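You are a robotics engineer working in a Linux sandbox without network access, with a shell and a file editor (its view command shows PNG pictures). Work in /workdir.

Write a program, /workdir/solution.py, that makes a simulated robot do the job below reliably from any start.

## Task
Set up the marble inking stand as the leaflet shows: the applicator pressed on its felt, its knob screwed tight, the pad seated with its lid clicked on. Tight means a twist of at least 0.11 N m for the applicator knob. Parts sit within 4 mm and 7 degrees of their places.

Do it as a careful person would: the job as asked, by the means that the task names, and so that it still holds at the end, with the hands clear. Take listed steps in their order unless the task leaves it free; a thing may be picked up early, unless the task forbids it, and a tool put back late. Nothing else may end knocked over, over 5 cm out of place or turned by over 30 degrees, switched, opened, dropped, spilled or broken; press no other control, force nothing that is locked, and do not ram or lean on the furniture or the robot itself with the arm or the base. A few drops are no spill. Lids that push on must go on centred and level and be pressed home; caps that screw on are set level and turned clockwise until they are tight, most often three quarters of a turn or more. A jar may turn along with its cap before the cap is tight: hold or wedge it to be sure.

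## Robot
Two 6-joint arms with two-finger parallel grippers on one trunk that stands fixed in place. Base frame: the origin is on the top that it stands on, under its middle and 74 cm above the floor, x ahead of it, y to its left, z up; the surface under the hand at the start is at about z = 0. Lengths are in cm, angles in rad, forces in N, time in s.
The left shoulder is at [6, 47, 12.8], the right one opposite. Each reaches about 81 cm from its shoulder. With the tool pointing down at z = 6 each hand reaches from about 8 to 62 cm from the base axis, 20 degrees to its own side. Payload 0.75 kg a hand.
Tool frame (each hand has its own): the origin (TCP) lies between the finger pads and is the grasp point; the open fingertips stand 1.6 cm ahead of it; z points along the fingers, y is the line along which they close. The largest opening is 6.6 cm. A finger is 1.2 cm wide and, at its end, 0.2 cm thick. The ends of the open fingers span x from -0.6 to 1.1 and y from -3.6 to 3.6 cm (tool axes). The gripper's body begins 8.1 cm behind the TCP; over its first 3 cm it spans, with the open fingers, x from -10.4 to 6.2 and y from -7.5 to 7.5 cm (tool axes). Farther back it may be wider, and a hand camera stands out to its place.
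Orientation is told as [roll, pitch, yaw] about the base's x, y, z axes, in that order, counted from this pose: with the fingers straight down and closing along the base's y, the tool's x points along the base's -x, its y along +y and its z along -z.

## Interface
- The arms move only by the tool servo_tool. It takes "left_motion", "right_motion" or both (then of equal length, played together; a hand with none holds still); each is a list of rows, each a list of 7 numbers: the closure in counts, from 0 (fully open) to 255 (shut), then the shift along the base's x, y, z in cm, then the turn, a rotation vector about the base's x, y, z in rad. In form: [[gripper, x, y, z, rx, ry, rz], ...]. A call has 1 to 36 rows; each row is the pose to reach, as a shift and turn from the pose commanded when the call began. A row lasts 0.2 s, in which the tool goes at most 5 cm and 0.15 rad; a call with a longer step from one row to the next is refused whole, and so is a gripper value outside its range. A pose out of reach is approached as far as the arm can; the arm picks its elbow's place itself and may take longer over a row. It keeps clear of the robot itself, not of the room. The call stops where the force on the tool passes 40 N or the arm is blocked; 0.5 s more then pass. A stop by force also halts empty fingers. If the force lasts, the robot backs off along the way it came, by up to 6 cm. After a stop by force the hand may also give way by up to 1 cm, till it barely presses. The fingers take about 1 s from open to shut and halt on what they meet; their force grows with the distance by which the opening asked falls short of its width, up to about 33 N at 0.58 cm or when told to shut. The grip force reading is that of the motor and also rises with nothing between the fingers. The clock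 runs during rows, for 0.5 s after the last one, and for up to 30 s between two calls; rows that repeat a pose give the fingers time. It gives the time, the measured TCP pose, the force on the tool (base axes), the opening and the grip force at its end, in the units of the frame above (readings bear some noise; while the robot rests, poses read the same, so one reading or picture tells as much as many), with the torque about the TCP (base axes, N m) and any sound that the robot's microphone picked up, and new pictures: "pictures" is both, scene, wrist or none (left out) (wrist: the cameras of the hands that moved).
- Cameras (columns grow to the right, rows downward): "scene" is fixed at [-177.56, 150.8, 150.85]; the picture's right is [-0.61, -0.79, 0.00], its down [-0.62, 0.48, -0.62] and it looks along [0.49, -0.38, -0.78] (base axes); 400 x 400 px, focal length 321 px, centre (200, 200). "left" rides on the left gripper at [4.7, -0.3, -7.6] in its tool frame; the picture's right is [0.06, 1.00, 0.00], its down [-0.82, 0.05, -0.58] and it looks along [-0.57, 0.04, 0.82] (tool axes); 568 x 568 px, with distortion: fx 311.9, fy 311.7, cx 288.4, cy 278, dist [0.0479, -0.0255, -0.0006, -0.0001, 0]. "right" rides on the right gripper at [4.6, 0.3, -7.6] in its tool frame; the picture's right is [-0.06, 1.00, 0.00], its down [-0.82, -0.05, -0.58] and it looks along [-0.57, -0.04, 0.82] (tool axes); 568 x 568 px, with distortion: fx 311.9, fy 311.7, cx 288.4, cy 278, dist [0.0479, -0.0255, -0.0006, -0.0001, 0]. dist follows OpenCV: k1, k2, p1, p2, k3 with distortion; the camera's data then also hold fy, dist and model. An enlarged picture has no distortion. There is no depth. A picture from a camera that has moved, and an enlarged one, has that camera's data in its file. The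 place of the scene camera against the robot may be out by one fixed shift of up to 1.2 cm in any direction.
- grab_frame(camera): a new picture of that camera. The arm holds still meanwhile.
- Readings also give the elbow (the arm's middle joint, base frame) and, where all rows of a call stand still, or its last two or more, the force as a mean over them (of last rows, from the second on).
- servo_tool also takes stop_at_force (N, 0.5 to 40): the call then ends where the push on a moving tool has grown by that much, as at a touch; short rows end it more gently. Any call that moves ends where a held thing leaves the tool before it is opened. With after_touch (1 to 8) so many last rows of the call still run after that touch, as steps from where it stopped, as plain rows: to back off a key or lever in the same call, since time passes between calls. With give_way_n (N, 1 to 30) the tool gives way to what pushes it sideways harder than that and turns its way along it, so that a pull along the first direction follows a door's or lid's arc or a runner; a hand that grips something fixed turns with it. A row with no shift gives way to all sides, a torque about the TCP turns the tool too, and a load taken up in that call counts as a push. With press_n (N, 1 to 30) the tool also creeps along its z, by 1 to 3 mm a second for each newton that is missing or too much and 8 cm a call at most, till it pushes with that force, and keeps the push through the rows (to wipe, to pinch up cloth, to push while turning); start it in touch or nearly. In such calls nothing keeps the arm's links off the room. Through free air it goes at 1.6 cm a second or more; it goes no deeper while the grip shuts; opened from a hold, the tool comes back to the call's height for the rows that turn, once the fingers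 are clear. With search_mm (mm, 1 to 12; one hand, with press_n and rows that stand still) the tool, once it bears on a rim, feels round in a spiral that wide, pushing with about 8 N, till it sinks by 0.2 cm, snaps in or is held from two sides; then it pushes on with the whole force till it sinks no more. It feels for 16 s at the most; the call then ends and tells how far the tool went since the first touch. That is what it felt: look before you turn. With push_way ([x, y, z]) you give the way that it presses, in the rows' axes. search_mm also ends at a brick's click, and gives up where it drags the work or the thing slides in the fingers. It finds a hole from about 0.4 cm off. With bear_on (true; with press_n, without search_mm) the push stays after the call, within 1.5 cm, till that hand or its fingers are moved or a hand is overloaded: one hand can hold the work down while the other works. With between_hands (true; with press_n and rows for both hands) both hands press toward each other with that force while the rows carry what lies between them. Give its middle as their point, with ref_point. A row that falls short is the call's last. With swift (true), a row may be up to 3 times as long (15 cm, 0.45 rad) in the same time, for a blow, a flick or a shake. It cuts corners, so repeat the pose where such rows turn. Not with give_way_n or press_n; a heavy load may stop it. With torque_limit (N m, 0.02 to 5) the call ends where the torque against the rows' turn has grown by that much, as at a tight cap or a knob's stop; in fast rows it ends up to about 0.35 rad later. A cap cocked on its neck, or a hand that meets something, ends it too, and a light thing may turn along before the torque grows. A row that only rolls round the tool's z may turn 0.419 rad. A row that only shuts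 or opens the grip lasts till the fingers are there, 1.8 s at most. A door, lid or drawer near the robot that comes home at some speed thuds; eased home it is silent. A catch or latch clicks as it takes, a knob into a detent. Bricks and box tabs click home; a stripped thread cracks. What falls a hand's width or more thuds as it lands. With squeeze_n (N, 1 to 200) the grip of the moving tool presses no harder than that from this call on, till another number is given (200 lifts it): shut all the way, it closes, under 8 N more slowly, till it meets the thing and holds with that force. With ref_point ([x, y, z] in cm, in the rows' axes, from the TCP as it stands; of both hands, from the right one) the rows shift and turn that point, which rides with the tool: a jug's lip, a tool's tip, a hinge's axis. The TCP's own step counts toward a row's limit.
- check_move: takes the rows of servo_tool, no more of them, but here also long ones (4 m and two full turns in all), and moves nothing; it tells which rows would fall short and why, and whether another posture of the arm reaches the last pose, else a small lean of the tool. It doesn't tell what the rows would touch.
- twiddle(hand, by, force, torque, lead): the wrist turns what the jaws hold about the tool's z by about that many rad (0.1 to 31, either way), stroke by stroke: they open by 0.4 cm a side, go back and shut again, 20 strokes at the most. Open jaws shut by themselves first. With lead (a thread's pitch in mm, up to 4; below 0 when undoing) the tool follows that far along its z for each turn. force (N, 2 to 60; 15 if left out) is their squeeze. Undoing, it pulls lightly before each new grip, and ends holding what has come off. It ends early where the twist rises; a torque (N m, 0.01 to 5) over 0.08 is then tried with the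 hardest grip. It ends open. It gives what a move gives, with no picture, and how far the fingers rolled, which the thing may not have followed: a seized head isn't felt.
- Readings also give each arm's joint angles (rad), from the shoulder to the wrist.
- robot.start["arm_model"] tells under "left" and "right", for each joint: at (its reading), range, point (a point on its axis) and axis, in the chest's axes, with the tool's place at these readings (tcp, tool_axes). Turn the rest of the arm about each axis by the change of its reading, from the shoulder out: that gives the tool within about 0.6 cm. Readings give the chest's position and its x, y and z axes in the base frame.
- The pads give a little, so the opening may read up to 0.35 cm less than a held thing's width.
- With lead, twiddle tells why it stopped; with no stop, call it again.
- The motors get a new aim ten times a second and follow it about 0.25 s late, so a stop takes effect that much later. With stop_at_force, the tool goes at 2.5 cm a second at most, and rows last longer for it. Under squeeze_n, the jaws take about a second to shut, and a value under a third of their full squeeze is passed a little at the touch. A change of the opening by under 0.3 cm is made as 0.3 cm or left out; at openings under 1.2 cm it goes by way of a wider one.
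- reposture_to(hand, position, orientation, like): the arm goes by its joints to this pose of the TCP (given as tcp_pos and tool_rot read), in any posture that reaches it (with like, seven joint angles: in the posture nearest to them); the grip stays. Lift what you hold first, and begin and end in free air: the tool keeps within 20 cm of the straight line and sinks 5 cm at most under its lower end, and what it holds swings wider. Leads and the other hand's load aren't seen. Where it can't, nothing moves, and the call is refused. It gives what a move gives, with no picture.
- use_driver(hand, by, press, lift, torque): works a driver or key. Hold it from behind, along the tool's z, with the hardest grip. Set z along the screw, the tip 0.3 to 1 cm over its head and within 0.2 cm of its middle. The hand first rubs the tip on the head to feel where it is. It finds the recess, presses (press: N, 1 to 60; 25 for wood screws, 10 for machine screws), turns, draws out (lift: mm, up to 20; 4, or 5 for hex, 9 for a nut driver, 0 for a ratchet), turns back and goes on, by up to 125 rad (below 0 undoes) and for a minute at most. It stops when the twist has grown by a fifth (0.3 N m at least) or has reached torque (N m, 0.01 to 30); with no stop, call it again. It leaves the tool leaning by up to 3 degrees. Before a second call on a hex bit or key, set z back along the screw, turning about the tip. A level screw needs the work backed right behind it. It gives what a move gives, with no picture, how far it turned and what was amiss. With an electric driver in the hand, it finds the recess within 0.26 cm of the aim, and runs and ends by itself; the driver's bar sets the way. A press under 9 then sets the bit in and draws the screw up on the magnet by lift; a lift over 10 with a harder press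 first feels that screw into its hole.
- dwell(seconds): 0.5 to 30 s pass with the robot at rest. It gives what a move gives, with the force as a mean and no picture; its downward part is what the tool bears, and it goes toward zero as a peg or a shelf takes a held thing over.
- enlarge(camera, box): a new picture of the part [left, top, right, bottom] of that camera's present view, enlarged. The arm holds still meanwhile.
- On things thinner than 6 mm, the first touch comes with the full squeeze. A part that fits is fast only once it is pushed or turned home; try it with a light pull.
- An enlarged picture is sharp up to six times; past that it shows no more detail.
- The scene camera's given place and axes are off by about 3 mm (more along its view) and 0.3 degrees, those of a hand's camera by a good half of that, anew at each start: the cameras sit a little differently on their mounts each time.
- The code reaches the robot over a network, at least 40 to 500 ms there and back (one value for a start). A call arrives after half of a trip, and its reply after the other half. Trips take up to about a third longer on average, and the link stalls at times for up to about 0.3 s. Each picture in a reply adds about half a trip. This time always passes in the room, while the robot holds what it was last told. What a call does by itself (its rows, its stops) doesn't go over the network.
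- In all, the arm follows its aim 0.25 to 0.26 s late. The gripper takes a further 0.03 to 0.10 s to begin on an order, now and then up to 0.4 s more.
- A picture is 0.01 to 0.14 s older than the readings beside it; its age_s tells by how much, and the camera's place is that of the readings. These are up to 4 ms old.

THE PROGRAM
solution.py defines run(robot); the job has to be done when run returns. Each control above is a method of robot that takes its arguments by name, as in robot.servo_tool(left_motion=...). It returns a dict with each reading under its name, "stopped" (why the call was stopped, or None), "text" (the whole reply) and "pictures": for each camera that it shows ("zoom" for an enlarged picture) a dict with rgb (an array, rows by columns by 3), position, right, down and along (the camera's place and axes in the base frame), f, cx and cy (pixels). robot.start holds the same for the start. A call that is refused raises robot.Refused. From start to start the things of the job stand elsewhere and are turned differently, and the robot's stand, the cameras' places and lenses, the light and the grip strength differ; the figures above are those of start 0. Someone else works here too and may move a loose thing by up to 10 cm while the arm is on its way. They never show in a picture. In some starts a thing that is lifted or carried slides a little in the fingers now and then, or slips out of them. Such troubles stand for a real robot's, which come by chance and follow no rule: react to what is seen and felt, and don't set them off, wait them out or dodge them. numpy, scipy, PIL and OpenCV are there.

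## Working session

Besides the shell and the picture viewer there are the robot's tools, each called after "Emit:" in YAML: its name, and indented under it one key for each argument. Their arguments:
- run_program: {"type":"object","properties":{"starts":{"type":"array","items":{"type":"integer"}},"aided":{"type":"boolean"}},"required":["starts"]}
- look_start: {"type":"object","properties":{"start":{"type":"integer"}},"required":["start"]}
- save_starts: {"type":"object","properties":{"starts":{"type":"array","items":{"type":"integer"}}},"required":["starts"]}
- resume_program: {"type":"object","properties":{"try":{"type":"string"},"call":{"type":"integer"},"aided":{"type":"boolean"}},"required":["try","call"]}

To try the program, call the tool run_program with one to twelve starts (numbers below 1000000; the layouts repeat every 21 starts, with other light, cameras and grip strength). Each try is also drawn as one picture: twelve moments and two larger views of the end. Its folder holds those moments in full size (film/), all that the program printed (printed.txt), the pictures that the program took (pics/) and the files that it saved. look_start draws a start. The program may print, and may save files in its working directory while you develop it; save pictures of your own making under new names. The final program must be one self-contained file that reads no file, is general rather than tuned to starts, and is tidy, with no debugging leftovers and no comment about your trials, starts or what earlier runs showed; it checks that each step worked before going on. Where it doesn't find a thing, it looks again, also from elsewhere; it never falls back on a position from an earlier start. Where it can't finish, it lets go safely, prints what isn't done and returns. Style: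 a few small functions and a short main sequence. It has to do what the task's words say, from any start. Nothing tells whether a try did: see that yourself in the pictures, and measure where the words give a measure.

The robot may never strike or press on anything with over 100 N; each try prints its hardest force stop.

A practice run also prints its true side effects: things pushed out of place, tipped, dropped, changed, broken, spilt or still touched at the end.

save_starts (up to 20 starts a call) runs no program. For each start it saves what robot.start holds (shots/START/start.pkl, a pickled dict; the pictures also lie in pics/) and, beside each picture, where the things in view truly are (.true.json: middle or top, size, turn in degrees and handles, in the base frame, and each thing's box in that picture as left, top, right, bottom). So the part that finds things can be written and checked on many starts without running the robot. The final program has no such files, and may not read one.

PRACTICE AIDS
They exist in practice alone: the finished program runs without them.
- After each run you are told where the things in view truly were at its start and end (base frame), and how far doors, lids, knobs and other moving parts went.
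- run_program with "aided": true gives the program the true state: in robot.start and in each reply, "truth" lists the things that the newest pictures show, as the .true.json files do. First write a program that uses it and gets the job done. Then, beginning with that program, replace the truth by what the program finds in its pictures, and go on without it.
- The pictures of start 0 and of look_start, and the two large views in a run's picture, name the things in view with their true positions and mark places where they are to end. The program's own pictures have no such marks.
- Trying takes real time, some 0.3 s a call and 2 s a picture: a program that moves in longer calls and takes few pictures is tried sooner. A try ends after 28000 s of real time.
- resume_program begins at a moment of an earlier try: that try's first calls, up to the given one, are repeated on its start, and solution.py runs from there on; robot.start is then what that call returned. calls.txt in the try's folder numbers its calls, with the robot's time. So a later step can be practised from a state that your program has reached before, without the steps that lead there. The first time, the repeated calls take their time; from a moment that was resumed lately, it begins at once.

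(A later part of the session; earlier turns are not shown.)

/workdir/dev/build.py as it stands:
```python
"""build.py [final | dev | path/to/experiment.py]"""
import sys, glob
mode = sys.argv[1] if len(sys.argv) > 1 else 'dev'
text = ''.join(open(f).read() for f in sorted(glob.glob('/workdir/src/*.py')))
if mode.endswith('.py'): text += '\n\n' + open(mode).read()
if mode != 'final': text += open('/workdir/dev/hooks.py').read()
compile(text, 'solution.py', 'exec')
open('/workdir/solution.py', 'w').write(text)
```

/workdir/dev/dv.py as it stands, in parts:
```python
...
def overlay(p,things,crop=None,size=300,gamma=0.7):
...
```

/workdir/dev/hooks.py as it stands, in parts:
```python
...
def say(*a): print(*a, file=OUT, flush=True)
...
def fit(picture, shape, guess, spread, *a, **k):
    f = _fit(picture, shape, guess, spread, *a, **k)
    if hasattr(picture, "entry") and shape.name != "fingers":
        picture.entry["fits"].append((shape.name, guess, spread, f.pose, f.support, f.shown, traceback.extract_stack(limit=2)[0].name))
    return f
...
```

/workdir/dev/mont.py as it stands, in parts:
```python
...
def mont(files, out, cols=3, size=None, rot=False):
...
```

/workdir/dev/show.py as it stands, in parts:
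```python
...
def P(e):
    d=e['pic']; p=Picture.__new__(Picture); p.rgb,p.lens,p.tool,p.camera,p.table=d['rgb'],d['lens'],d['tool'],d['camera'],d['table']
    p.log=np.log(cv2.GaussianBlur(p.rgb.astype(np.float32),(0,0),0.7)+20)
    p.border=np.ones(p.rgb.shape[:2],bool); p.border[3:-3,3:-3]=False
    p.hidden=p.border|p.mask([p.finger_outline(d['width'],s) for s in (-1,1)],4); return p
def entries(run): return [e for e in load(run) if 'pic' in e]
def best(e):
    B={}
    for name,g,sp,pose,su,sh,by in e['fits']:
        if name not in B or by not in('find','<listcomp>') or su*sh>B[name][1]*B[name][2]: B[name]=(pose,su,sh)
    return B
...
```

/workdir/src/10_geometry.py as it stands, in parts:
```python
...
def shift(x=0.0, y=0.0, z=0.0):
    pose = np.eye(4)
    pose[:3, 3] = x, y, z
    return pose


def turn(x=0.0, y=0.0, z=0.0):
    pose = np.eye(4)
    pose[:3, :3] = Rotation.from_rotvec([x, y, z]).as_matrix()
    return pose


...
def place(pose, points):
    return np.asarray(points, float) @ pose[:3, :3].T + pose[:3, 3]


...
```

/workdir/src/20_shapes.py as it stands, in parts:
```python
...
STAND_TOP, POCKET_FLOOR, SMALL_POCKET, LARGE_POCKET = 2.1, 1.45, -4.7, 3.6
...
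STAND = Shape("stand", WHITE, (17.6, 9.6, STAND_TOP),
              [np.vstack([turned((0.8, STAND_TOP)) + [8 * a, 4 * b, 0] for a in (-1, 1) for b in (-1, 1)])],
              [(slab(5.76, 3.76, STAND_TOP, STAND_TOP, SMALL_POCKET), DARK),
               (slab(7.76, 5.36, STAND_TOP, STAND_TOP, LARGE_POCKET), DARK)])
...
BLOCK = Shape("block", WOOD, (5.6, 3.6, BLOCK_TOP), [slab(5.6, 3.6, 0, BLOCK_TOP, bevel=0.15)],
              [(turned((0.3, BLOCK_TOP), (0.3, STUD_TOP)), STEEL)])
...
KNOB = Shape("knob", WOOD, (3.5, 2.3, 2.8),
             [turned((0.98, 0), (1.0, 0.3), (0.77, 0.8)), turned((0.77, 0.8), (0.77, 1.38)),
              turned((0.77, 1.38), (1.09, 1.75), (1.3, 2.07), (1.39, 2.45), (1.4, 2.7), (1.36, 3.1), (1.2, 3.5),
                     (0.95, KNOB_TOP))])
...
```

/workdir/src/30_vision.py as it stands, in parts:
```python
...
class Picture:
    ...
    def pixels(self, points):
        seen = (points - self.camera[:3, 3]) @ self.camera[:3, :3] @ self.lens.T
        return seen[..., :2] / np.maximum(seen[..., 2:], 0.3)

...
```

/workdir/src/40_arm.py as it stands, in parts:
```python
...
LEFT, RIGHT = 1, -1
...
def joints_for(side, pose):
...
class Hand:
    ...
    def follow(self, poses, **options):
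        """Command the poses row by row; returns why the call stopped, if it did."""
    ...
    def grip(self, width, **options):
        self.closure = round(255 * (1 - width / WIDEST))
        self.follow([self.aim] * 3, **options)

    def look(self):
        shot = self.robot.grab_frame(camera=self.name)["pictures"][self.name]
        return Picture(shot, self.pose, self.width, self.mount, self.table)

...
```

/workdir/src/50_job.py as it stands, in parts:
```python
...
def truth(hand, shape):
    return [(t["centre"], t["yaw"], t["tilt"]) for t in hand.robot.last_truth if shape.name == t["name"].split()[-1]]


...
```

```bash
cd /workdir
tail -1 runs/018_start3/calls.txt; cat > /tmp/x3.py <<'E'
def rep(hand,tag,look=True):
    ms=[hand.reading['left_moment'][2]]
    for k in range(2): hand.follow([hand.aim]); ms.append(hand.reading['left_moment'][2])
    r=hand.reading
    if look: hand.look()
    say(tag,'q7',r['left_joint angles'][6],'aim',round(joints_for(1,hand.aim)[5],3),'Mz',ms,r.get('heard'),*([t[0][1] for t in (truth(hand,KNOB),truth(hand,BLOCK),truth(hand,STAND))] if look else ()))
def run(robot):
    hand=Hand(robot,LEFT); hand.closure=64
    hand.grip(0); rep(hand,'start')
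    for k in range(4):
        hand.follow([hand.aim@turn(z=-0.07*i) for i in (1,2,3)]); rep(hand,'back')
    for k in range(26):
        hand.follow([hand.aim@turn(z=0.02*i) for i in (1,2,3)]); rep(hand,'on',k%2)
    hand.grip(5); rep(hand,'open')
E
python3 dev/build.py /tmp/x3.py
```

```text
261 555.5 s grab_frame
```

Emit:
resume_program:
  try: "018_start3"
  call: 261
  aided: true

```text
start 3: the program ran to its end; ended at 696 s after 115 calls; force stops 0; side effects: none; picture: runs/019_start3/film.png
truly, at the start (base frame, cm): marble inking stand middle [20.2, -1.3, 1.1], turned -129.0 degrees; applicator block middle [28.4, 22.3, 2.0], turned 107.0 degrees; small solvent pad middle [12.3, -17.7, 2.0], turned -74.0 degrees; applicator parts board middle [16.6, 26.9, 0.8], turned -73.0 degrees; craft foil roll middle [68.0, -53.0, 7.5], turned 90.0 degrees; solvent pad board middle [15.7, -27.6, 0.4], turned -116.0 degrees; inking leaflet middle [46.9, -7.8, 13.3], turned -103.0 degrees
truly, at the end (base frame, cm): marble inking stand middle [20.1, -1.2, 1.1], turned -129.0 degrees; white blending felt middle [23.0, 2.6, 1.6], turned -130.0 degrees; applicator block middle [23.0, 2.4, 3.2], turned 49.0 degrees; small solvent pad middle [12.3, -17.7, 2.0], turned -74.0 degrees; applicator knob middle [23.0, 2.4, 5.7], turned 85.0 degrees; solvent pad lid middle [22.8, -31.9, 1.5], turned 122.0 degrees; solvent pad board middle [15.7, -27.6, 0.4], turned -116.0 degrees; inking leaflet middle [46.9, -7.8, 13.3], turned -103.0 degrees; applicator parts board middle [16.6, 26.9, 0.8], turned -73.0 degrees
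```

```bash
cd /workdir; cat runs/019*/out.txt | sed 's/None//g'
```

```text
start q7 -0.749 aim 0.741 Mz [0.02, 0.01, 0.04]  86.0 50.0 -128.0
back q7 -0.569 aim 0.531 Mz [-0.18, -0.17, -0.23]  95.0 54.0 -128.0
back q7 -0.337 aim 0.321 Mz [-0.11, -0.13, -0.08]  108.0 54.0 -128.0
back q7 -0.126 aim 0.111 Mz [-0.05, -0.05, -0.02]  120.0 52.0 -128.0
back q7 0.091 aim -0.099 Mz [0.0, -0.03, -0.03]  133.0 54.0 -128.0
on q7 0.04 aim -0.039 Mz [0.09, 0.02, -0.01] 
on q7 -0.016 aim 0.021 Mz [0.05, 0.05, 0.04]  126.0 51.0 -128.0
on q7 -0.077 aim 0.081 Mz [0.02, 0.01, 0.0] 
on q7 -0.136 aim 0.141 Mz [0.05, 0.05, 0.08]  120.0 51.0 -128.0
on q7 -0.195 aim 0.201 Mz [0.02, 0.08, 0.04] 
on q7 -0.258 aim 0.261 Mz [0.07, 0.04, 0.06]  113.0 51.0 -128.0
on q7 -0.318 aim 0.321 Mz [0.06, 0.05, 0.06] 
on q7 -0.377 aim 0.381 Mz [0.12, 0.08, 0.1]  106.0 50.0 -128.0
on q7 -0.426 aim 0.441 Mz [0.12, 0.13, 0.07] 
on q7 -0.485 aim 0.501 Mz [0.19, 0.15, 0.11]  100.0 50.0 -128.0
on q7 -0.548 aim 0.561 Mz [0.23, 0.19, 0.2] 
on q7 -0.604 aim 0.621 Mz [0.23, 0.22, 0.23]  93.0 49.0 -128.0
on q7 -0.661 aim 0.681 Mz [0.23, 0.27, 0.26] 
on q7 -0.717 aim 0.741 Mz [0.19, 0.23, 0.22]  87.0 49.0 -128.0
on q7 -0.775 aim 0.801 Mz [0.29, 0.23, 0.24] 
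on q7 -0.838 aim 0.861 Mz [0.26, 0.23, 0.27]  85.0 49.0 -128.0
on q7 -0.904 aim 0.921 Mz [0.22, 0.21, 0.24] 
on q7 -0.956 aim 0.981 Mz [0.25, 0.27, 0.27]  85.0 49.0 -128.0
on q7 -1.016 aim 1.041 Mz [0.31, 0.29, 0.25] 
on q7 -1.079 aim 1.101 Mz [0.26, 0.21, 0.25]  85.0 49.0 -129.0
on q7 -1.138 aim 1.161 Mz [0.3, 0.29, 0.28] 
on q7 -1.194 aim 1.221 Mz [0.3, 0.27, 0.28]  85.0 49.0 -129.0
on q7 -1.258 aim 1.281 Mz [0.29, 0.33, 0.29] 
on q7 -1.316 aim 1.341 Mz [0.32, 0.32, 0.3]  85.0 49.0 -129.0
on q7 -1.398 aim 1.401 Mz [0.09, 0.05, 0.06] 
on q7 -1.454 aim 1.461 Mz [0.14, 0.13, 0.13]  85.0 49.0 -129.0
open q7 -1.471 aim 1.461 Mz [0.0, 0.01, 0.01]  85.0 49.0 -129.0
```

```bash
cd /workdir
cat > /tmp/j.py <<'E'
import sys; sys.path.insert(0,'/workdir/dev')
from show import *
E={e['n']:e for e in entries('015_start3')}
ims=[]
for n,crop in ((109,(480,60,85)),(111,(490,90,85)),(121,(410,100,85))):
    e=E[n]; p=P(e)
    S=best(e)['stand'][0] if 'stand' in best(e) else fit(p,STAND,best(E[89])['stand'][0],(.5,.5,.5,.03,.03,.03)).pose
    B=S@shift(SMALL_POCKET,0,1.75); size=640; im=overlay(p,[],crop=crop,size=size); k=size/(2*crop[2])
    def d(pt,col):
        u=(p.pixels(place(B,pt))-crop[:2])*k+size/2; cv2.circle(im,(int(u[0]),int(u[1])),2,col,-1)
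    for z,col in ((1.8,(255,0,0)),(2.0,(0,255,0)),(2.2,(0,0,255))):
        for a in (-1,1):
            for t in np.linspace(-1,1,9): d([2.8*a,1.8*t,z],col); d([2.8*t,1.8*a,z],col)
    for z in (2.0,2.6,2.8,3.0): d([0,0,z],(0,255,255))
    ims.append(im)
mont(ims[:2],'/tmp/m.png',2)
E
python3 /tmp/j.py
```

```text
(no output)
```

View /tmp/m.png

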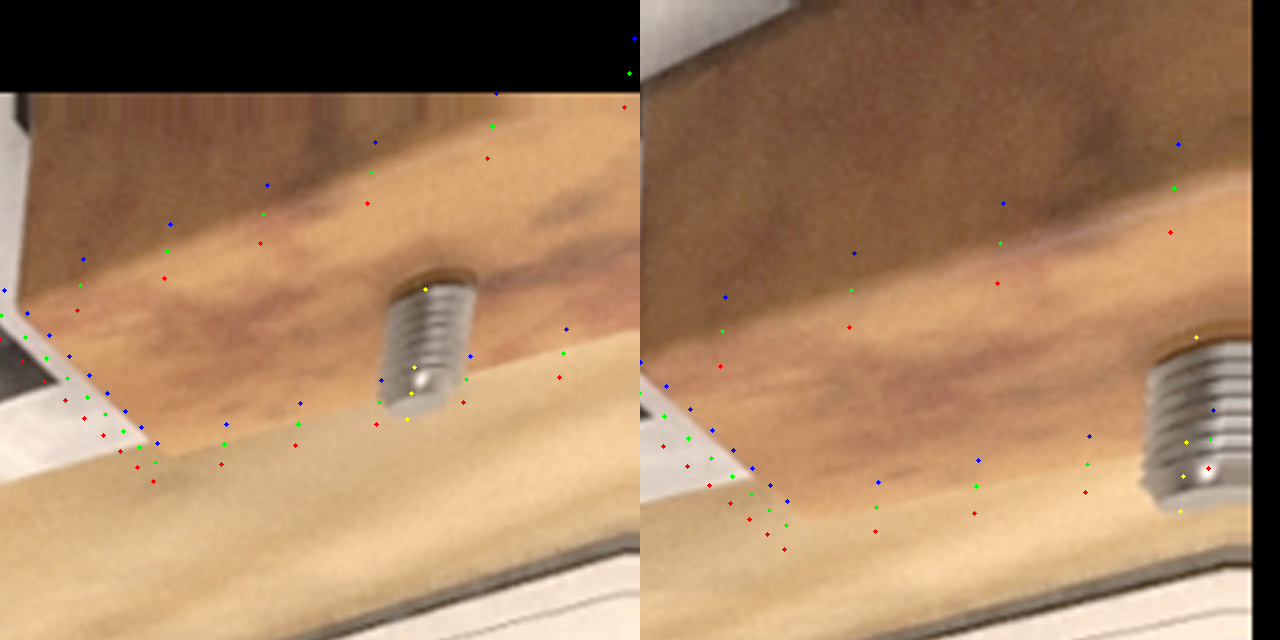

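```bash
cd /workdir; ls; ls runs; wc -l src/*.py dev/*.py
```

```text
dev
pics
runs
shots
solution.py
src
start0
002_start1
003_start0
004_start0
005_start0
005_start12
005_start2
005_start9
006_start11
007_start11
008_start11
008_start4
009_start0
009_start1
009_start2
009_start3
009_start4
009_start5
009_start6
009_start7
009_start8
009_start9
010_start10
010_start11
010_start12
010_start13
010_start14
010_start15
010_start16
010_start17
010_start18
010_start19
010_start2
011_start3
012_start3
013_start3
014_start5
015_start3
016_start3
017_start3
018_start3
019_start3
   54 src/10_geometry.py
   57 src/20_shapes.py
  205 src/30_vision.py
  131 src/40_arm.py
  288 src/50_job.py
   80 dev/base.py
    8 dev/build.py
   27 dev/dv.py
   96 dev/fit0.py
   37 dev/hooks.py
    5 dev/lg.py
   17 dev/mont.py
   27 dev/show.py
 1032 total
```

```bash
cd /workdir; cat src/10_geometry.py src/20_shapes.py src/30_vision.py
```

```text
import math
from dataclasses import dataclass, field
from itertools import product

import cv2
import numpy as np
from scipy.ndimage import gaussian_filter
from scipy.spatial.transform import Rotation

UP = np.array([0.0, 0.0, 1.0])


# ---------------------------------------------------------------- poses (4 x 4, cm and rad)

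def shift(x=0.0, y=0.0, z=0.0):
    pose = np.eye(4)
    pose[:3, 3] = x, y, z
    return pose


def turn(x=0.0, y=0.0, z=0.0):
    pose = np.eye(4)
    pose[:3, :3] = Rotation.from_rotvec([x, y, z]).as_matrix()
    return pose


def offset(step):
    return shift(*step[:3]) @ turn(*step[3:])


def as_step(pose):
    return np.r_[pose[:3, 3], Rotation.from_matrix(pose[:3, :3]).as_rotvec()]


def between(a, b):
    """Pose b in the frame of pose a."""
    return np.linalg.inv(a) @ b


def place(pose, points):
    return np.asarray(points, float) @ pose[:3, :3].T + pose[:3, 3]


def heading(pose):
    return math.atan2(pose[1, 0], pose[0, 0])


def lean(pose):
    return math.acos(np.clip(pose[2, 2], -1, 1))


DOWN = turn(y=math.pi)
HALF_TURN = turn(z=math.pi)



# ---------------------------------------------------------------- the things, as convex pieces

# Weights on log R, G, B that make a piece stand out from the table.
WHITE, DARK, WOOD, STEEL = (0, 0.2, 0.8), (-0.3, -0.7, 0), (2.2, -2.4, 0), (-1.5, 0, 1.5)


def slab(length, width, low, high, x=0.0, bevel=0.0):
    corners = np.array(list(product((-1, 1), repeat=3)), float)
    half = np.array([length, width, high - low]) / 2 - bevel
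    rounding = np.array([d for d in product((0, 1), repeat=3) if any(d)], float)
    rounding *= bevel / np.linalg.norm(rounding, axis=1, keepdims=True)
    return (corners[:, None] * (half + rounding)).reshape(-1, 3) + [x, 0, (low + high) / 2]


def turned(*profile):
    angles = np.linspace(0, 2 * math.pi, 40, endpoint=False)
    return np.array([[r * math.cos(a), r * math.sin(a), z] for r, z in profile for a in angles])


@dataclass(eq=False)
class Shape:
    """Solid pieces that give the outline, and marks on top of them; z = 0 is the underside."""
    name: str
    tone: tuple
    size: tuple
    pieces: list
    marks: list = field(default_factory=list)


STAND_TOP, POCKET_FLOOR, SMALL_POCKET, LARGE_POCKET = 2.1, 1.45, -4.7, 3.6
BLOCK_TOP, STUD_TOP, PAD_SHOULDER, LID_TOP, KNOB_TOP = 2.1, 2.9, 1.35, 1.3, 3.8

STAND = Shape("stand", WHITE, (17.6, 9.6, STAND_TOP),
              [np.vstack([turned((0.8, STAND_TOP)) + [8 * a, 4 * b, 0] for a in (-1, 1) for b in (-1, 1)])],
              [(slab(5.76, 3.76, STAND_TOP, STAND_TOP, SMALL_POCKET), DARK),
               (slab(7.76, 5.36, STAND_TOP, STAND_TOP, LARGE_POCKET), DARK)])
FELT = Shape("felt", WHITE, (5.4, 3.4, 0.3), [slab(5.4, 3.4, 0, 0.3, bevel=0.1)])
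BLOCK = Shape("block", WOOD, (5.6, 3.6, BLOCK_TOP), [slab(5.6, 3.6, 0, BLOCK_TOP, bevel=0.15)],
              [(turned((0.3, BLOCK_TOP), (0.3, STUD_TOP)), STEEL)])
PAD = Shape("pad", DARK, (7.6, 5.2, 2.3),
            [slab(7.6, 5.2, 0, PAD_SHOULDER, bevel=0.12), slab(7.2, 4.8, 1, 1.9, bevel=0.08),
             slab(6.4, 4.0, 1, 2.3, bevel=0.12)])
LID = Shape("lid", DARK, (7.6, 5.2, LID_TOP), [slab(7.6, 5.2, 0, LID_TOP, bevel=0.04)],
            [(slab(5.3, 4.25, LID_TOP, LID_TOP, 0.67), WHITE)])
KNOB = Shape("knob", WOOD, (3.5, 2.3, 2.8),
             [turned((0.98, 0), (1.0, 0.3), (0.77, 0.8)), turned((0.77, 0.8), (0.77, 1.38)),
              turned((0.77, 1.38), (1.09, 1.75), (1.3, 2.07), (1.39, 2.45), (1.4, 2.7), (1.36, 3.1), (1.2, 3.5),
                     (0.95, KNOB_TOP))])
ON_ITS_SIDE = shift(z=1.4) @ turn(y=math.pi / 2) @ shift(z=-2.1)


def finger(width, side):
    """Tip corners (near and far from the camera) and a point up each of their edges, in the tool frame."""
    points = np.array([[0.94, 0, 1.58], [-0.11, 0, 1.58], [1.57, 2.3, -2.4], [-1.81, 0.47, -2.97]])
    return (points + [0, width / 2, 0]) * [1, side, 1]

# ---------------------------------------------------------------- seeing

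class Picture:
    """An undistorted hand picture, its camera's pose and the pixels that the fingers hide."""

    def __init__(self, shot, tool, width, mount, table=None):
        self.lens = np.array([[shot["f"], 0, shot["cx"]], [0, shot.get("fy", shot["f"]), shot["cy"]], [0, 0, 1]])
        size = shot["rgb"].shape[1::-1]
        maps = cv2.initUndistortRectifyMap(self.lens, np.array(shot.get("dist", [0.0] * 5)), None, self.lens,
                                           size, cv2.CV_32FC1)
        self.rgb = cv2.remap(shot["rgb"], *maps, cv2.INTER_CUBIC, borderMode=cv2.BORDER_REPLICATE)
        self.log = np.log(cv2.GaussianBlur(self.rgb.astype(np.float32), (0, 0), 0.7) + 20)
        self.tool = tool
        self.camera = shift(*(np.array(shot["position"]) + tool[:3, :3] @ mount))
        self.camera[:3, :3] = Rotation.from_matrix(np.array([shot["right"], shot["down"], shot["along"]]).T).as_matrix()
        self.border = (np.minimum(*maps) < 2) | (maps[0] > size[0] - 3) | (maps[1] > size[1] - 3)
        self.hidden = self.border | self.mask([self.finger_outline(width, side) for side in (-1, 1)], 4)
        warm = self.log[~self.hidden & (self.log[..., 0] - self.log[..., 2] > 0.3)]
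        self.table = np.median(warm, axis=0) if table is None else table

    def pixels(self, points):
        seen = (points - self.camera[:3, 3]) @ self.camera[:3, :3] @ self.lens.T
        return seen[..., :2] / np.maximum(seen[..., 2:], 0.3)

    def finger_outline(self, width, side):
        near, far, outer, inner = self.pixels(place(self.tool, finger(width, side)))
        return np.array([outer, near, far, far + 9 * (inner - far), outer + [side * 900, 900], outer + [side * 900, -20]])

    def mask(self, polygons, margin):
        mask = np.zeros(self.rgb.shape[:2], np.uint8)
        for polygon in polygons:
            cv2.fillPoly(mask, [np.round(polygon).astype(np.int32)], 1)
        return cv2.dilate(mask, np.ones((2 * margin + 1,) * 2, np.uint8)) > 0

    def hull(self, points):
        return cv2.convexHull(self.pixels(points).astype(np.float32))[:, 0]

    def covered(self, things, margin=4):
        return self.mask([self.hull(place(pose, piece)) for shape, pose in things for piece in shape.pieces], margin)


def lookup(image, pixels, outside=0):
    pixels = pixels.astype(np.float32)
    flat = pixels.reshape(len(pixels), -1, 2)
    values = cv2.remap(image, flat[..., 0], flat[..., 1], cv2.INTER_LINEAR, borderValue=(outside,) * 3)
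    return values.reshape(pixels.shape[:-1] + image.shape[2:])


def outline(picture, shape, pose):
    """Points (own frame) along a shape's outline and marks, with outward pixel normals and tones."""
    hulls = [picture.hull(place(pose, piece)) for piece in shape.pieces]
    found = []
    for index, (cloud, tone) in enumerate([(piece, shape.tone) for piece in shape.pieces] + shape.marks):
        pixels = picture.pixels(place(pose, cloud))
        ring = cv2.convexHull(pixels.astype(np.float32), returnPoints=False)[:, 0]
        sides = pixels[np.roll(ring, -1)] - pixels[ring]
        lengths = np.linalg.norm(sides, axis=1)
        ends = np.cumsum(lengths)
        along = np.arange(1, ends[-1], max(2.5, ends[-1] / 110))
        k = np.searchsorted(ends, along)
        back = ((ends[k] - along) / lengths[k])[:, None]
        points = cloud[ring[k]] * back + cloud[np.roll(ring, -1)[k]] * (1 - back)
        normals = sides[k][:, ::-1] * [1, -1] / lengths[k, None]
        keep = np.ones(len(points), bool)
        for other, hull in enumerate(hulls):
            if other != index < len(hulls):
                probes = picture.pixels(place(pose, points)) + normals
                keep &= [cv2.pointPolygonTest(hull, tuple(p), False) < 0 for p in probes]
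        found.append((points[keep], normals[keep], np.tile(tone, (keep.sum(), 1))))
    return [np.vstack(column) for column in zip(*found)]


def edge_profiles(picture, pixels, normals, tones, hidden, reach):
    """How sharply the tone falls outward, at each half pixel within reach of the expected edge."""
    steps = np.arange(-reach - 1, reach + 1.1, 0.5)
    lines = pixels[:, None] + steps[:, None] * normals[:, None]
    beside = normals[:, None, ::-1] * [1, -1]
    tone = sum(lookup(picture.log, lines + k * beside) for k in (-2, -1, 0, 1, 2)) / 5 @ tones[:, :, None]
    blind = lookup(hidden, lines, outside=1) > 0
    fall = (tone[:, :-4, 0] - tone[:, 4:, 0]) * ~(blind[:, :-4] | blind[:, 4:])
    return np.maximum(fall, 0), ~blind[:, 2:-2]


def search(profiles, slopes, centre, spread):
    """The pose step, drawn about centre, that puts the outline on the strongest edges."""
    random = np.random.default_rng(0)
    rows, middle = np.arange(len(profiles)), profiles.shape[1] // 2
    profiles = profiles / (profiles.max(axis=1, keepdims=True) + 0.08)
    mean, scatter = np.zeros(6), np.diag(spread ** 2)
    for blur in middle / 14 * 0.68 ** np.arange(7):
        soft = cv2.dilate(profiles, np.ones((1, 2 * round(blur) + 1), np.uint8))
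        soft = np.pad(cv2.GaussianBlur(soft, (0, 0), blur + 0.5, sigmaY=0.01), ((0, 0), (1, 1)))
        steps = random.multivariate_normal(mean, scatter, 1500)
        columns = np.clip(np.round(2 * steps @ slopes.T).astype(int) + middle + 1, 0, 2 * middle + 2)
        score = soft[rows, columns].mean(axis=1) - 0.004 * (((steps - centre) / spread) ** 2).sum(axis=1)
        best = steps[np.argsort(score)[-40:]]
        mean, scatter = best.mean(axis=0), 1.5 * np.cov(best.T)
    return best[-1]


def nearest_edges(profiles):
    """Distance to each profile's main peak, favouring near ones, and that peak's height."""
    steps = (np.arange(profiles.shape[1]) - profiles.shape[1] // 2) / 2
    k = 1 + np.argmax((profiles * np.exp(-0.5 * (steps / (0.8 * steps[-1])) ** 2))[:, 1:-1], axis=1)
    low, top, high = (profiles[np.arange(len(k)), k + d] for d in (-1, 0, 1))
    return steps[k] + np.clip(0.25 * (low - high) / np.minimum(low - 2 * top + high, -1e-6), -1, 1), top


@dataclass
class Fit:
    pose: np.ndarray
    support: float = 0.0
    shown: float = 0.0


def fit(picture, shape, guess, spread, behind=()):
    """Fit a shape's pose to the picture's edges; spread is the guess's uncertainty in the shape's own axes."""
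    spread = np.array(spread, float)
    hidden = (picture.hidden | picture.covered(behind)).astype(np.float32)
    pose = guess
    for wide, reach in ((1, 40), (0.4, 14), (0, 4), (0, 3), (0, 3), (0, 3)):
        points, normals, tones = outline(picture, shape, pose)
        pixels = picture.pixels(place(pose, points))
        slopes = np.stack([((picture.pixels(place(pose @ offset(1e-4 * axis), points)) - pixels) * normals).sum(axis=1)
                           for axis in np.eye(6)], axis=1) / 1e-4
        pull = as_step(between(pose, guess))
        if wide:
            reach = int(np.clip(3 * wide * np.linalg.norm(slopes * spread, axis=1).mean(), 5, reach))
        profiles, clear = edge_profiles(picture, pixels, normals, tones, hidden, reach)
        shown = clear[:, 2 * reach - 3:2 * reach + 4].all(axis=1)
        if shown.sum() < 15:
            return Fit(guess)
        if wide:
            pose = pose @ offset(search(profiles[shown], slopes[shown], pull, spread))
            continue
        misses, heights = nearest_edges(profiles)
        step = np.zeros(6)
        for _ in range(5):
            weights = shown * np.minimum(heights / 0.1, 1) ** 2 / (1 + ((misses - slopes @ step) / 0.7) ** 2) ** 2
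            step = np.linalg.solve(slopes.T * weights @ slopes + np.diag(spread ** -2),
                                   slopes.T @ (weights * misses) + pull / spread ** 2)
        pose = pose @ offset(step)
    return Fit(pose, ((np.abs(misses) < 1.2) & (heights > 0.05))[shown].mean(), shown.mean())



CELL, TURNS = 0.35, 36


def plan_edges(shape):
    """Points on the rectangles that a shape shows from above: x, y, outward direction (in steps) and tone."""
    rectangles = [(shape.size[0] + 0.2, shape.size[1] + 0.2, 0, shape.tone)]
    rectangles += [(*np.ptp(cloud, axis=0)[:2], cloud[:, 0].mean(), tone) for cloud, tone in shape.marks if tone != STEEL]
    for length, width, x, tone in rectangles:
        for quarter, (out, across) in enumerate([(length, width), (width, length)] * 2):
            for along in np.linspace(-0.4, 0.4, max(3, round(across / 1.1))):
                point = complex(out / 2, along * across) * 1j ** quarter + x
                yield point, quarter * TURNS // 4, tone


def spot(picture, shape, grid, allowed):
    """Score and flat pose of the best match of a shape's rectangles on a level grid of points."""
    pixels = picture.pixels(grid)
    view = lookup(cv2.GaussianBlur(picture.log, (0, 0), 0.6), pixels) - picture.table
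    blind = cv2.dilate(lookup(picture.hidden.astype(np.float32), pixels, 1), np.ones((5, 5), np.uint8)) > 0
    edges, margin = list(plan_edges(shape)), 32
    directions = np.exp(2j * np.pi * np.arange(TURNS) / TURNS)
    falls = {}
    for tone in {tone for _, _, tone in edges}:
        level = view @ np.float32(tone)
        dx, dy = np.gradient(cv2.GaussianBlur(np.maximum(level, 0) if tone == shape.tone else level, (0, 0), 1))
        steep = np.hypot(dx, dy) + 1e-6
        for k, way in enumerate(directions):
            fall = np.maximum(-(dx * way.real + dy * way.imag) / steep, 0) ** 3 * steep / (steep + 0.025) * ~blind
            fall = cv2.dilate(fall.astype(np.float32), np.ones((3, 3), np.uint8))
            falls[tone, k] = np.pad(np.where(blind, 0.3, fall), margin)
    scores = np.zeros((TURNS, *blind.shape), np.float32)
    for (k, way), (point, outward, tone) in product(enumerate(directions), edges):
        i, j = margin + round((point * way).real / CELL), margin + round((point * way).imag / CELL)
        scores[k] += falls[tone, (k + outward) % TURNS][i:i + blind.shape[0], j:j + blind.shape[1]] / len(edges)
    scores = gaussian_filter(scores, (0.7, 1, 1), mode="wrap") * allowed
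    k, i, j = np.unravel_index(scores.argmax(), scores.shape)
    return float(scores[k, i, j]), shift(*grid[i, j]) @ turn(z=2 * math.pi * k / TURNS)


def level_grid(middle, reach):
    xs, ys = (np.arange(m - r, m + r, CELL) for m, r in zip(middle, reach))
    return np.stack(np.meshgrid(xs, ys, [middle[2]], indexing="ij"), axis=-1)[:, :, 0]


def find(picture, shape, near, reach=11):
    """The best fit of a shape anywhere within reach of a point."""
    spread = (0.5, 0.5, 1.0, 0.07, 0.07, 0.1) if shape in (STAND, FELT) else (0.5, 0.5, 1.0, 0.2, 0.2, 0.1)
    starts = [np.eye(4), HALF_TURN] if shape is LID else [np.eye(4)]
    if shape is KNOB:
        spread = (1.0, 0.5, 0.5, 0.15, 0.15, 1e-3)
        starts = [ON_ITS_SIDE, HALF_TURN @ ON_ITS_SIDE, np.eye(4)]
    fits = []
    for rise in (-1.5, 0, 1.5):
        grid = level_grid((*near[:2], 1.8 + rise), (reach + shape.size[0] / 2,) * 2)
        score, flat = spot(picture, shape, grid, np.linalg.norm(grid[..., :2] - near[:2], axis=-1) < reach)
        top = shape.size[2] * (1 if shape in (STAND, LID) else 0.5)
        fits += [fit(picture, shape, flat @ shift(z=-top) @ start, spread) for start in starts if score > 0.4]
    return max(fits, key=lambda found: found.support * found.shown, default=Fit(np.eye(4)))
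```

```bash
cd /workdir; cat src/40_arm.py
```

```text
# ---------------------------------------------------------------- the arms

LEFT, RIGHT = 1, -1
UPPER_ARM, FOREARM, WRIST, CRANK = 30.59, 30.0, 20.0, 0.1974
JOINT_RANGE = np.array([[-3.05, -1.815, 0.035, -3.05, 0.15, -3.05], [3.05, 1.22, 3.107, 3.05, 2.2, 3.05]])
HAND_BODY = np.array([[-8, 0, -12.5, 3.2], [4.7, 0, -7.8, 1.6], [0, 6, -9.5, 2.2], [0, -6, -9.5, 2.2],
                      [0, 0, -15, 4.5], [0, 0, -22, 4.5]])
FINGERTIP, WIDEST = shift(0.42, 0, 1.58), 6.6


def shoulder(side):
    return np.array([6.0, 47.0 * side, 12.8])


def tool_pose(side, joints):
    """Forward kinematics; joints are swing, shoulder, elbow, and the wrist's roll, bend and roll."""
    swing, lift, elbow, roll, bend, spin = joints
    return (shift(*shoulder(side)) @ turn(z=swing) @ turn(y=lift + CRANK) @ shift(z=UPPER_ARM) @ turn(y=elbow - CRANK)
            @ shift(z=FOREARM) @ turn(z=roll) @ turn(y=bend) @ turn(z=spin) @ shift(z=WRIST))


def joints_for(side, pose):
    x, y, z = place(pose, [0, 0, -WRIST]) - shoulder(side)
    span = np.clip(math.hypot(x, y, z), 5, UPPER_ARM + FOREARM - 1e-3)
    slope, swing = math.atan2(math.hypot(x, y), z), math.atan2(y, x)
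    upper = slope - math.acos((UPPER_ARM ** 2 + span ** 2 - FOREARM ** 2) / (2 * UPPER_ARM * span))
    fore = slope + math.acos((FOREARM ** 2 + span ** 2 - UPPER_ARM ** 2) / (2 * FOREARM * span))
    wrist = Rotation.from_matrix(between(turn(z=swing) @ turn(y=fore), pose)[:3, :3]).as_euler("ZYZ")
    return np.array([swing, upper - CRANK, fore - upper + CRANK, *wrist])


def clearance(side, pose, obstacles=()):
    """Room to spare in cm from joint ends, table, robot, walls beside the robot and obstacles (x, y, top, radius)."""
    joints = joints_for(side, pose)
    body, radii = place(pose, HAND_BODY[:, :3]), HAND_BODY[:, 3]
    elbow_y = shoulder(side)[1] + UPPER_ARM * math.sin(joints[1] + CRANK) * math.sin(joints[0])
    spare = [30 * min((joints - JOINT_RANGE[0]).min(), (JOINT_RANGE[1] - joints).min()), 15 * (joints[2] - 0.5),
             56 - abs(elbow_y), (body[:, 2] - radii).min() - 1]
    for x, y, top, radius in [(0, 0, 200, 5), (6, 47 * side, 6, 10), (6, 47 * side, 24, 6), *obstacles]:
        sideways, above = np.hypot(body[:, 0] - x, body[:, 1] - y) - radius, body[:, 2] - top
        spare.append((np.hypot(np.maximum(sideways, 0), np.maximum(above, 0)) - radii).min())
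    return min(spare)


def joint_path(side, start, end):
    a, b = joints_for(side, start), joints_for(side, end)
    count = math.ceil(max(np.abs(b - a).sum() / 0.13, np.abs(b - a)[:3].sum() / 0.07, 1))
    return [tool_pose(side, joints) for joints in np.linspace(a, b, count + 1)[1:]]


def straight_path(start, end, step):
    move = end[:3, 3] - start[:3, 3]
    twist = as_step(between(start, end))[3:]
    count = math.ceil(max(np.linalg.norm(move) / step, np.linalg.norm(twist) / 0.12, 1))
    return [shift(*move * part) @ start @ turn(*twist * part) for part in np.linspace(0, 1, count + 1)[1:]]


class Trouble(Exception):
    """A step went wrong and has to be tried again."""


class Hand:
    def __init__(self, robot, side):
        self.robot, self.side, self.name = robot, side, "left" if side == LEFT else "right"
        self.reading, self.closure = robot.start, 0
        self.mount, self.table = np.zeros(3), None
        self.aim, self.rest = self.pose, shift(24, 30 * side, 22) @ DOWN

    @property
    def pose(self):
        pose = shift(*self.reading[self.name + "_tcp_pos"])
        pose[:3, :3] = Rotation.from_euler("xyz", self.reading[self.name + "_tool_rot"]).as_matrix()
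        return pose @ DOWN

    @property
    def width(self):
        return self.reading[self.name + "_gripper_width"]

    def follow(self, poses, **options):
        """Command the poses row by row; returns why the call stopped, if it did."""
        for first in range(0, len(poses), 36):
            batch = poses[first:first + 36]
            rows = [[self.closure, *(pose[:3, 3] - self.aim[:3, 3]).tolist(),
                     *Rotation.from_matrix(pose[:3, :3] @ self.aim[:3, :3].T).as_rotvec().tolist()] for pose in batch]
            self.reading = self.robot.servo_tool(**{self.name + "_motion": rows}, pictures="none", **options)
            self.aim = batch[-1]
            if self.reading["stopped"]:
                self.aim = self.pose
                return self.reading["stopped"]
        return None

    def move(self, pose, step=2.0, **options):
        return self.follow(straight_path(self.aim, pose, step), **options)

    def rise(self, height):
        if self.aim[2, 3] < height:
            self.move(shift(z=height - self.aim[2, 3]) @ self.aim)

    def travel(self, pose):
        """Swing to a pose in free air, by way of the arm's rest pose if the direct way is tight."""
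        paths = [joint_path(self.side, self.aim, pose)]
        rest = joints_for(self.side, self.rest)
        stops = [self.aim, *(tool_pose(self.side, [*rest[:5], joints_for(self.side, end)[5]]) for end in (self.aim, pose)), pose]
        paths.append([step for a, b in zip(stops, stops[1:]) for step in joint_path(self.side, a, b)])
        floor = min(self.aim[2, 3], pose[2, 3])
        path = max(paths, key=lambda way: min(1, *(clearance(self.side, step) for step in way)))
        if self.follow([shift(z=max(0, floor - step[2, 3])) @ step for step in path] + [pose]):
            raise Trouble(f"the {self.name} arm was stopped on its way")

    def swoop(self, pose, back, **options):
        """Come to a pose from a few cm back, so that the joints' friction always holds them the same way."""
        start = shift(*back) @ pose
        return self.follow(straight_path(self.aim, start, 1.5) + [start] + straight_path(start, pose, 0.6) + [pose], **options)

    def grip(self, width, **options):
        self.closure = round(255 * (1 - width / WIDEST))
        self.follow([self.aim] * 3, **options)

    def look(self):
        shot = self.robot.grab_frame(camera=self.name)["pictures"][self.name]
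        return Picture(shot, self.pose, self.width, self.mount, self.table)

    def calibrate(self):
        """Learn the table's colour, and from the open fingers where the camera really sits."""
        picture = self.look()
        picture.hidden = picture.border
        fingers = Shape("fingers", DARK, (), [finger(self.width, side) for side in (-1, 1)])
        seen = fit(picture, fingers, picture.tool, (0.2, 0.2, 0.2, 0.002, 0.002, 0.002))
        self.mount, self.table = self.mount - between(picture.tool, seen.pose)[:3, 3], picture.table
```

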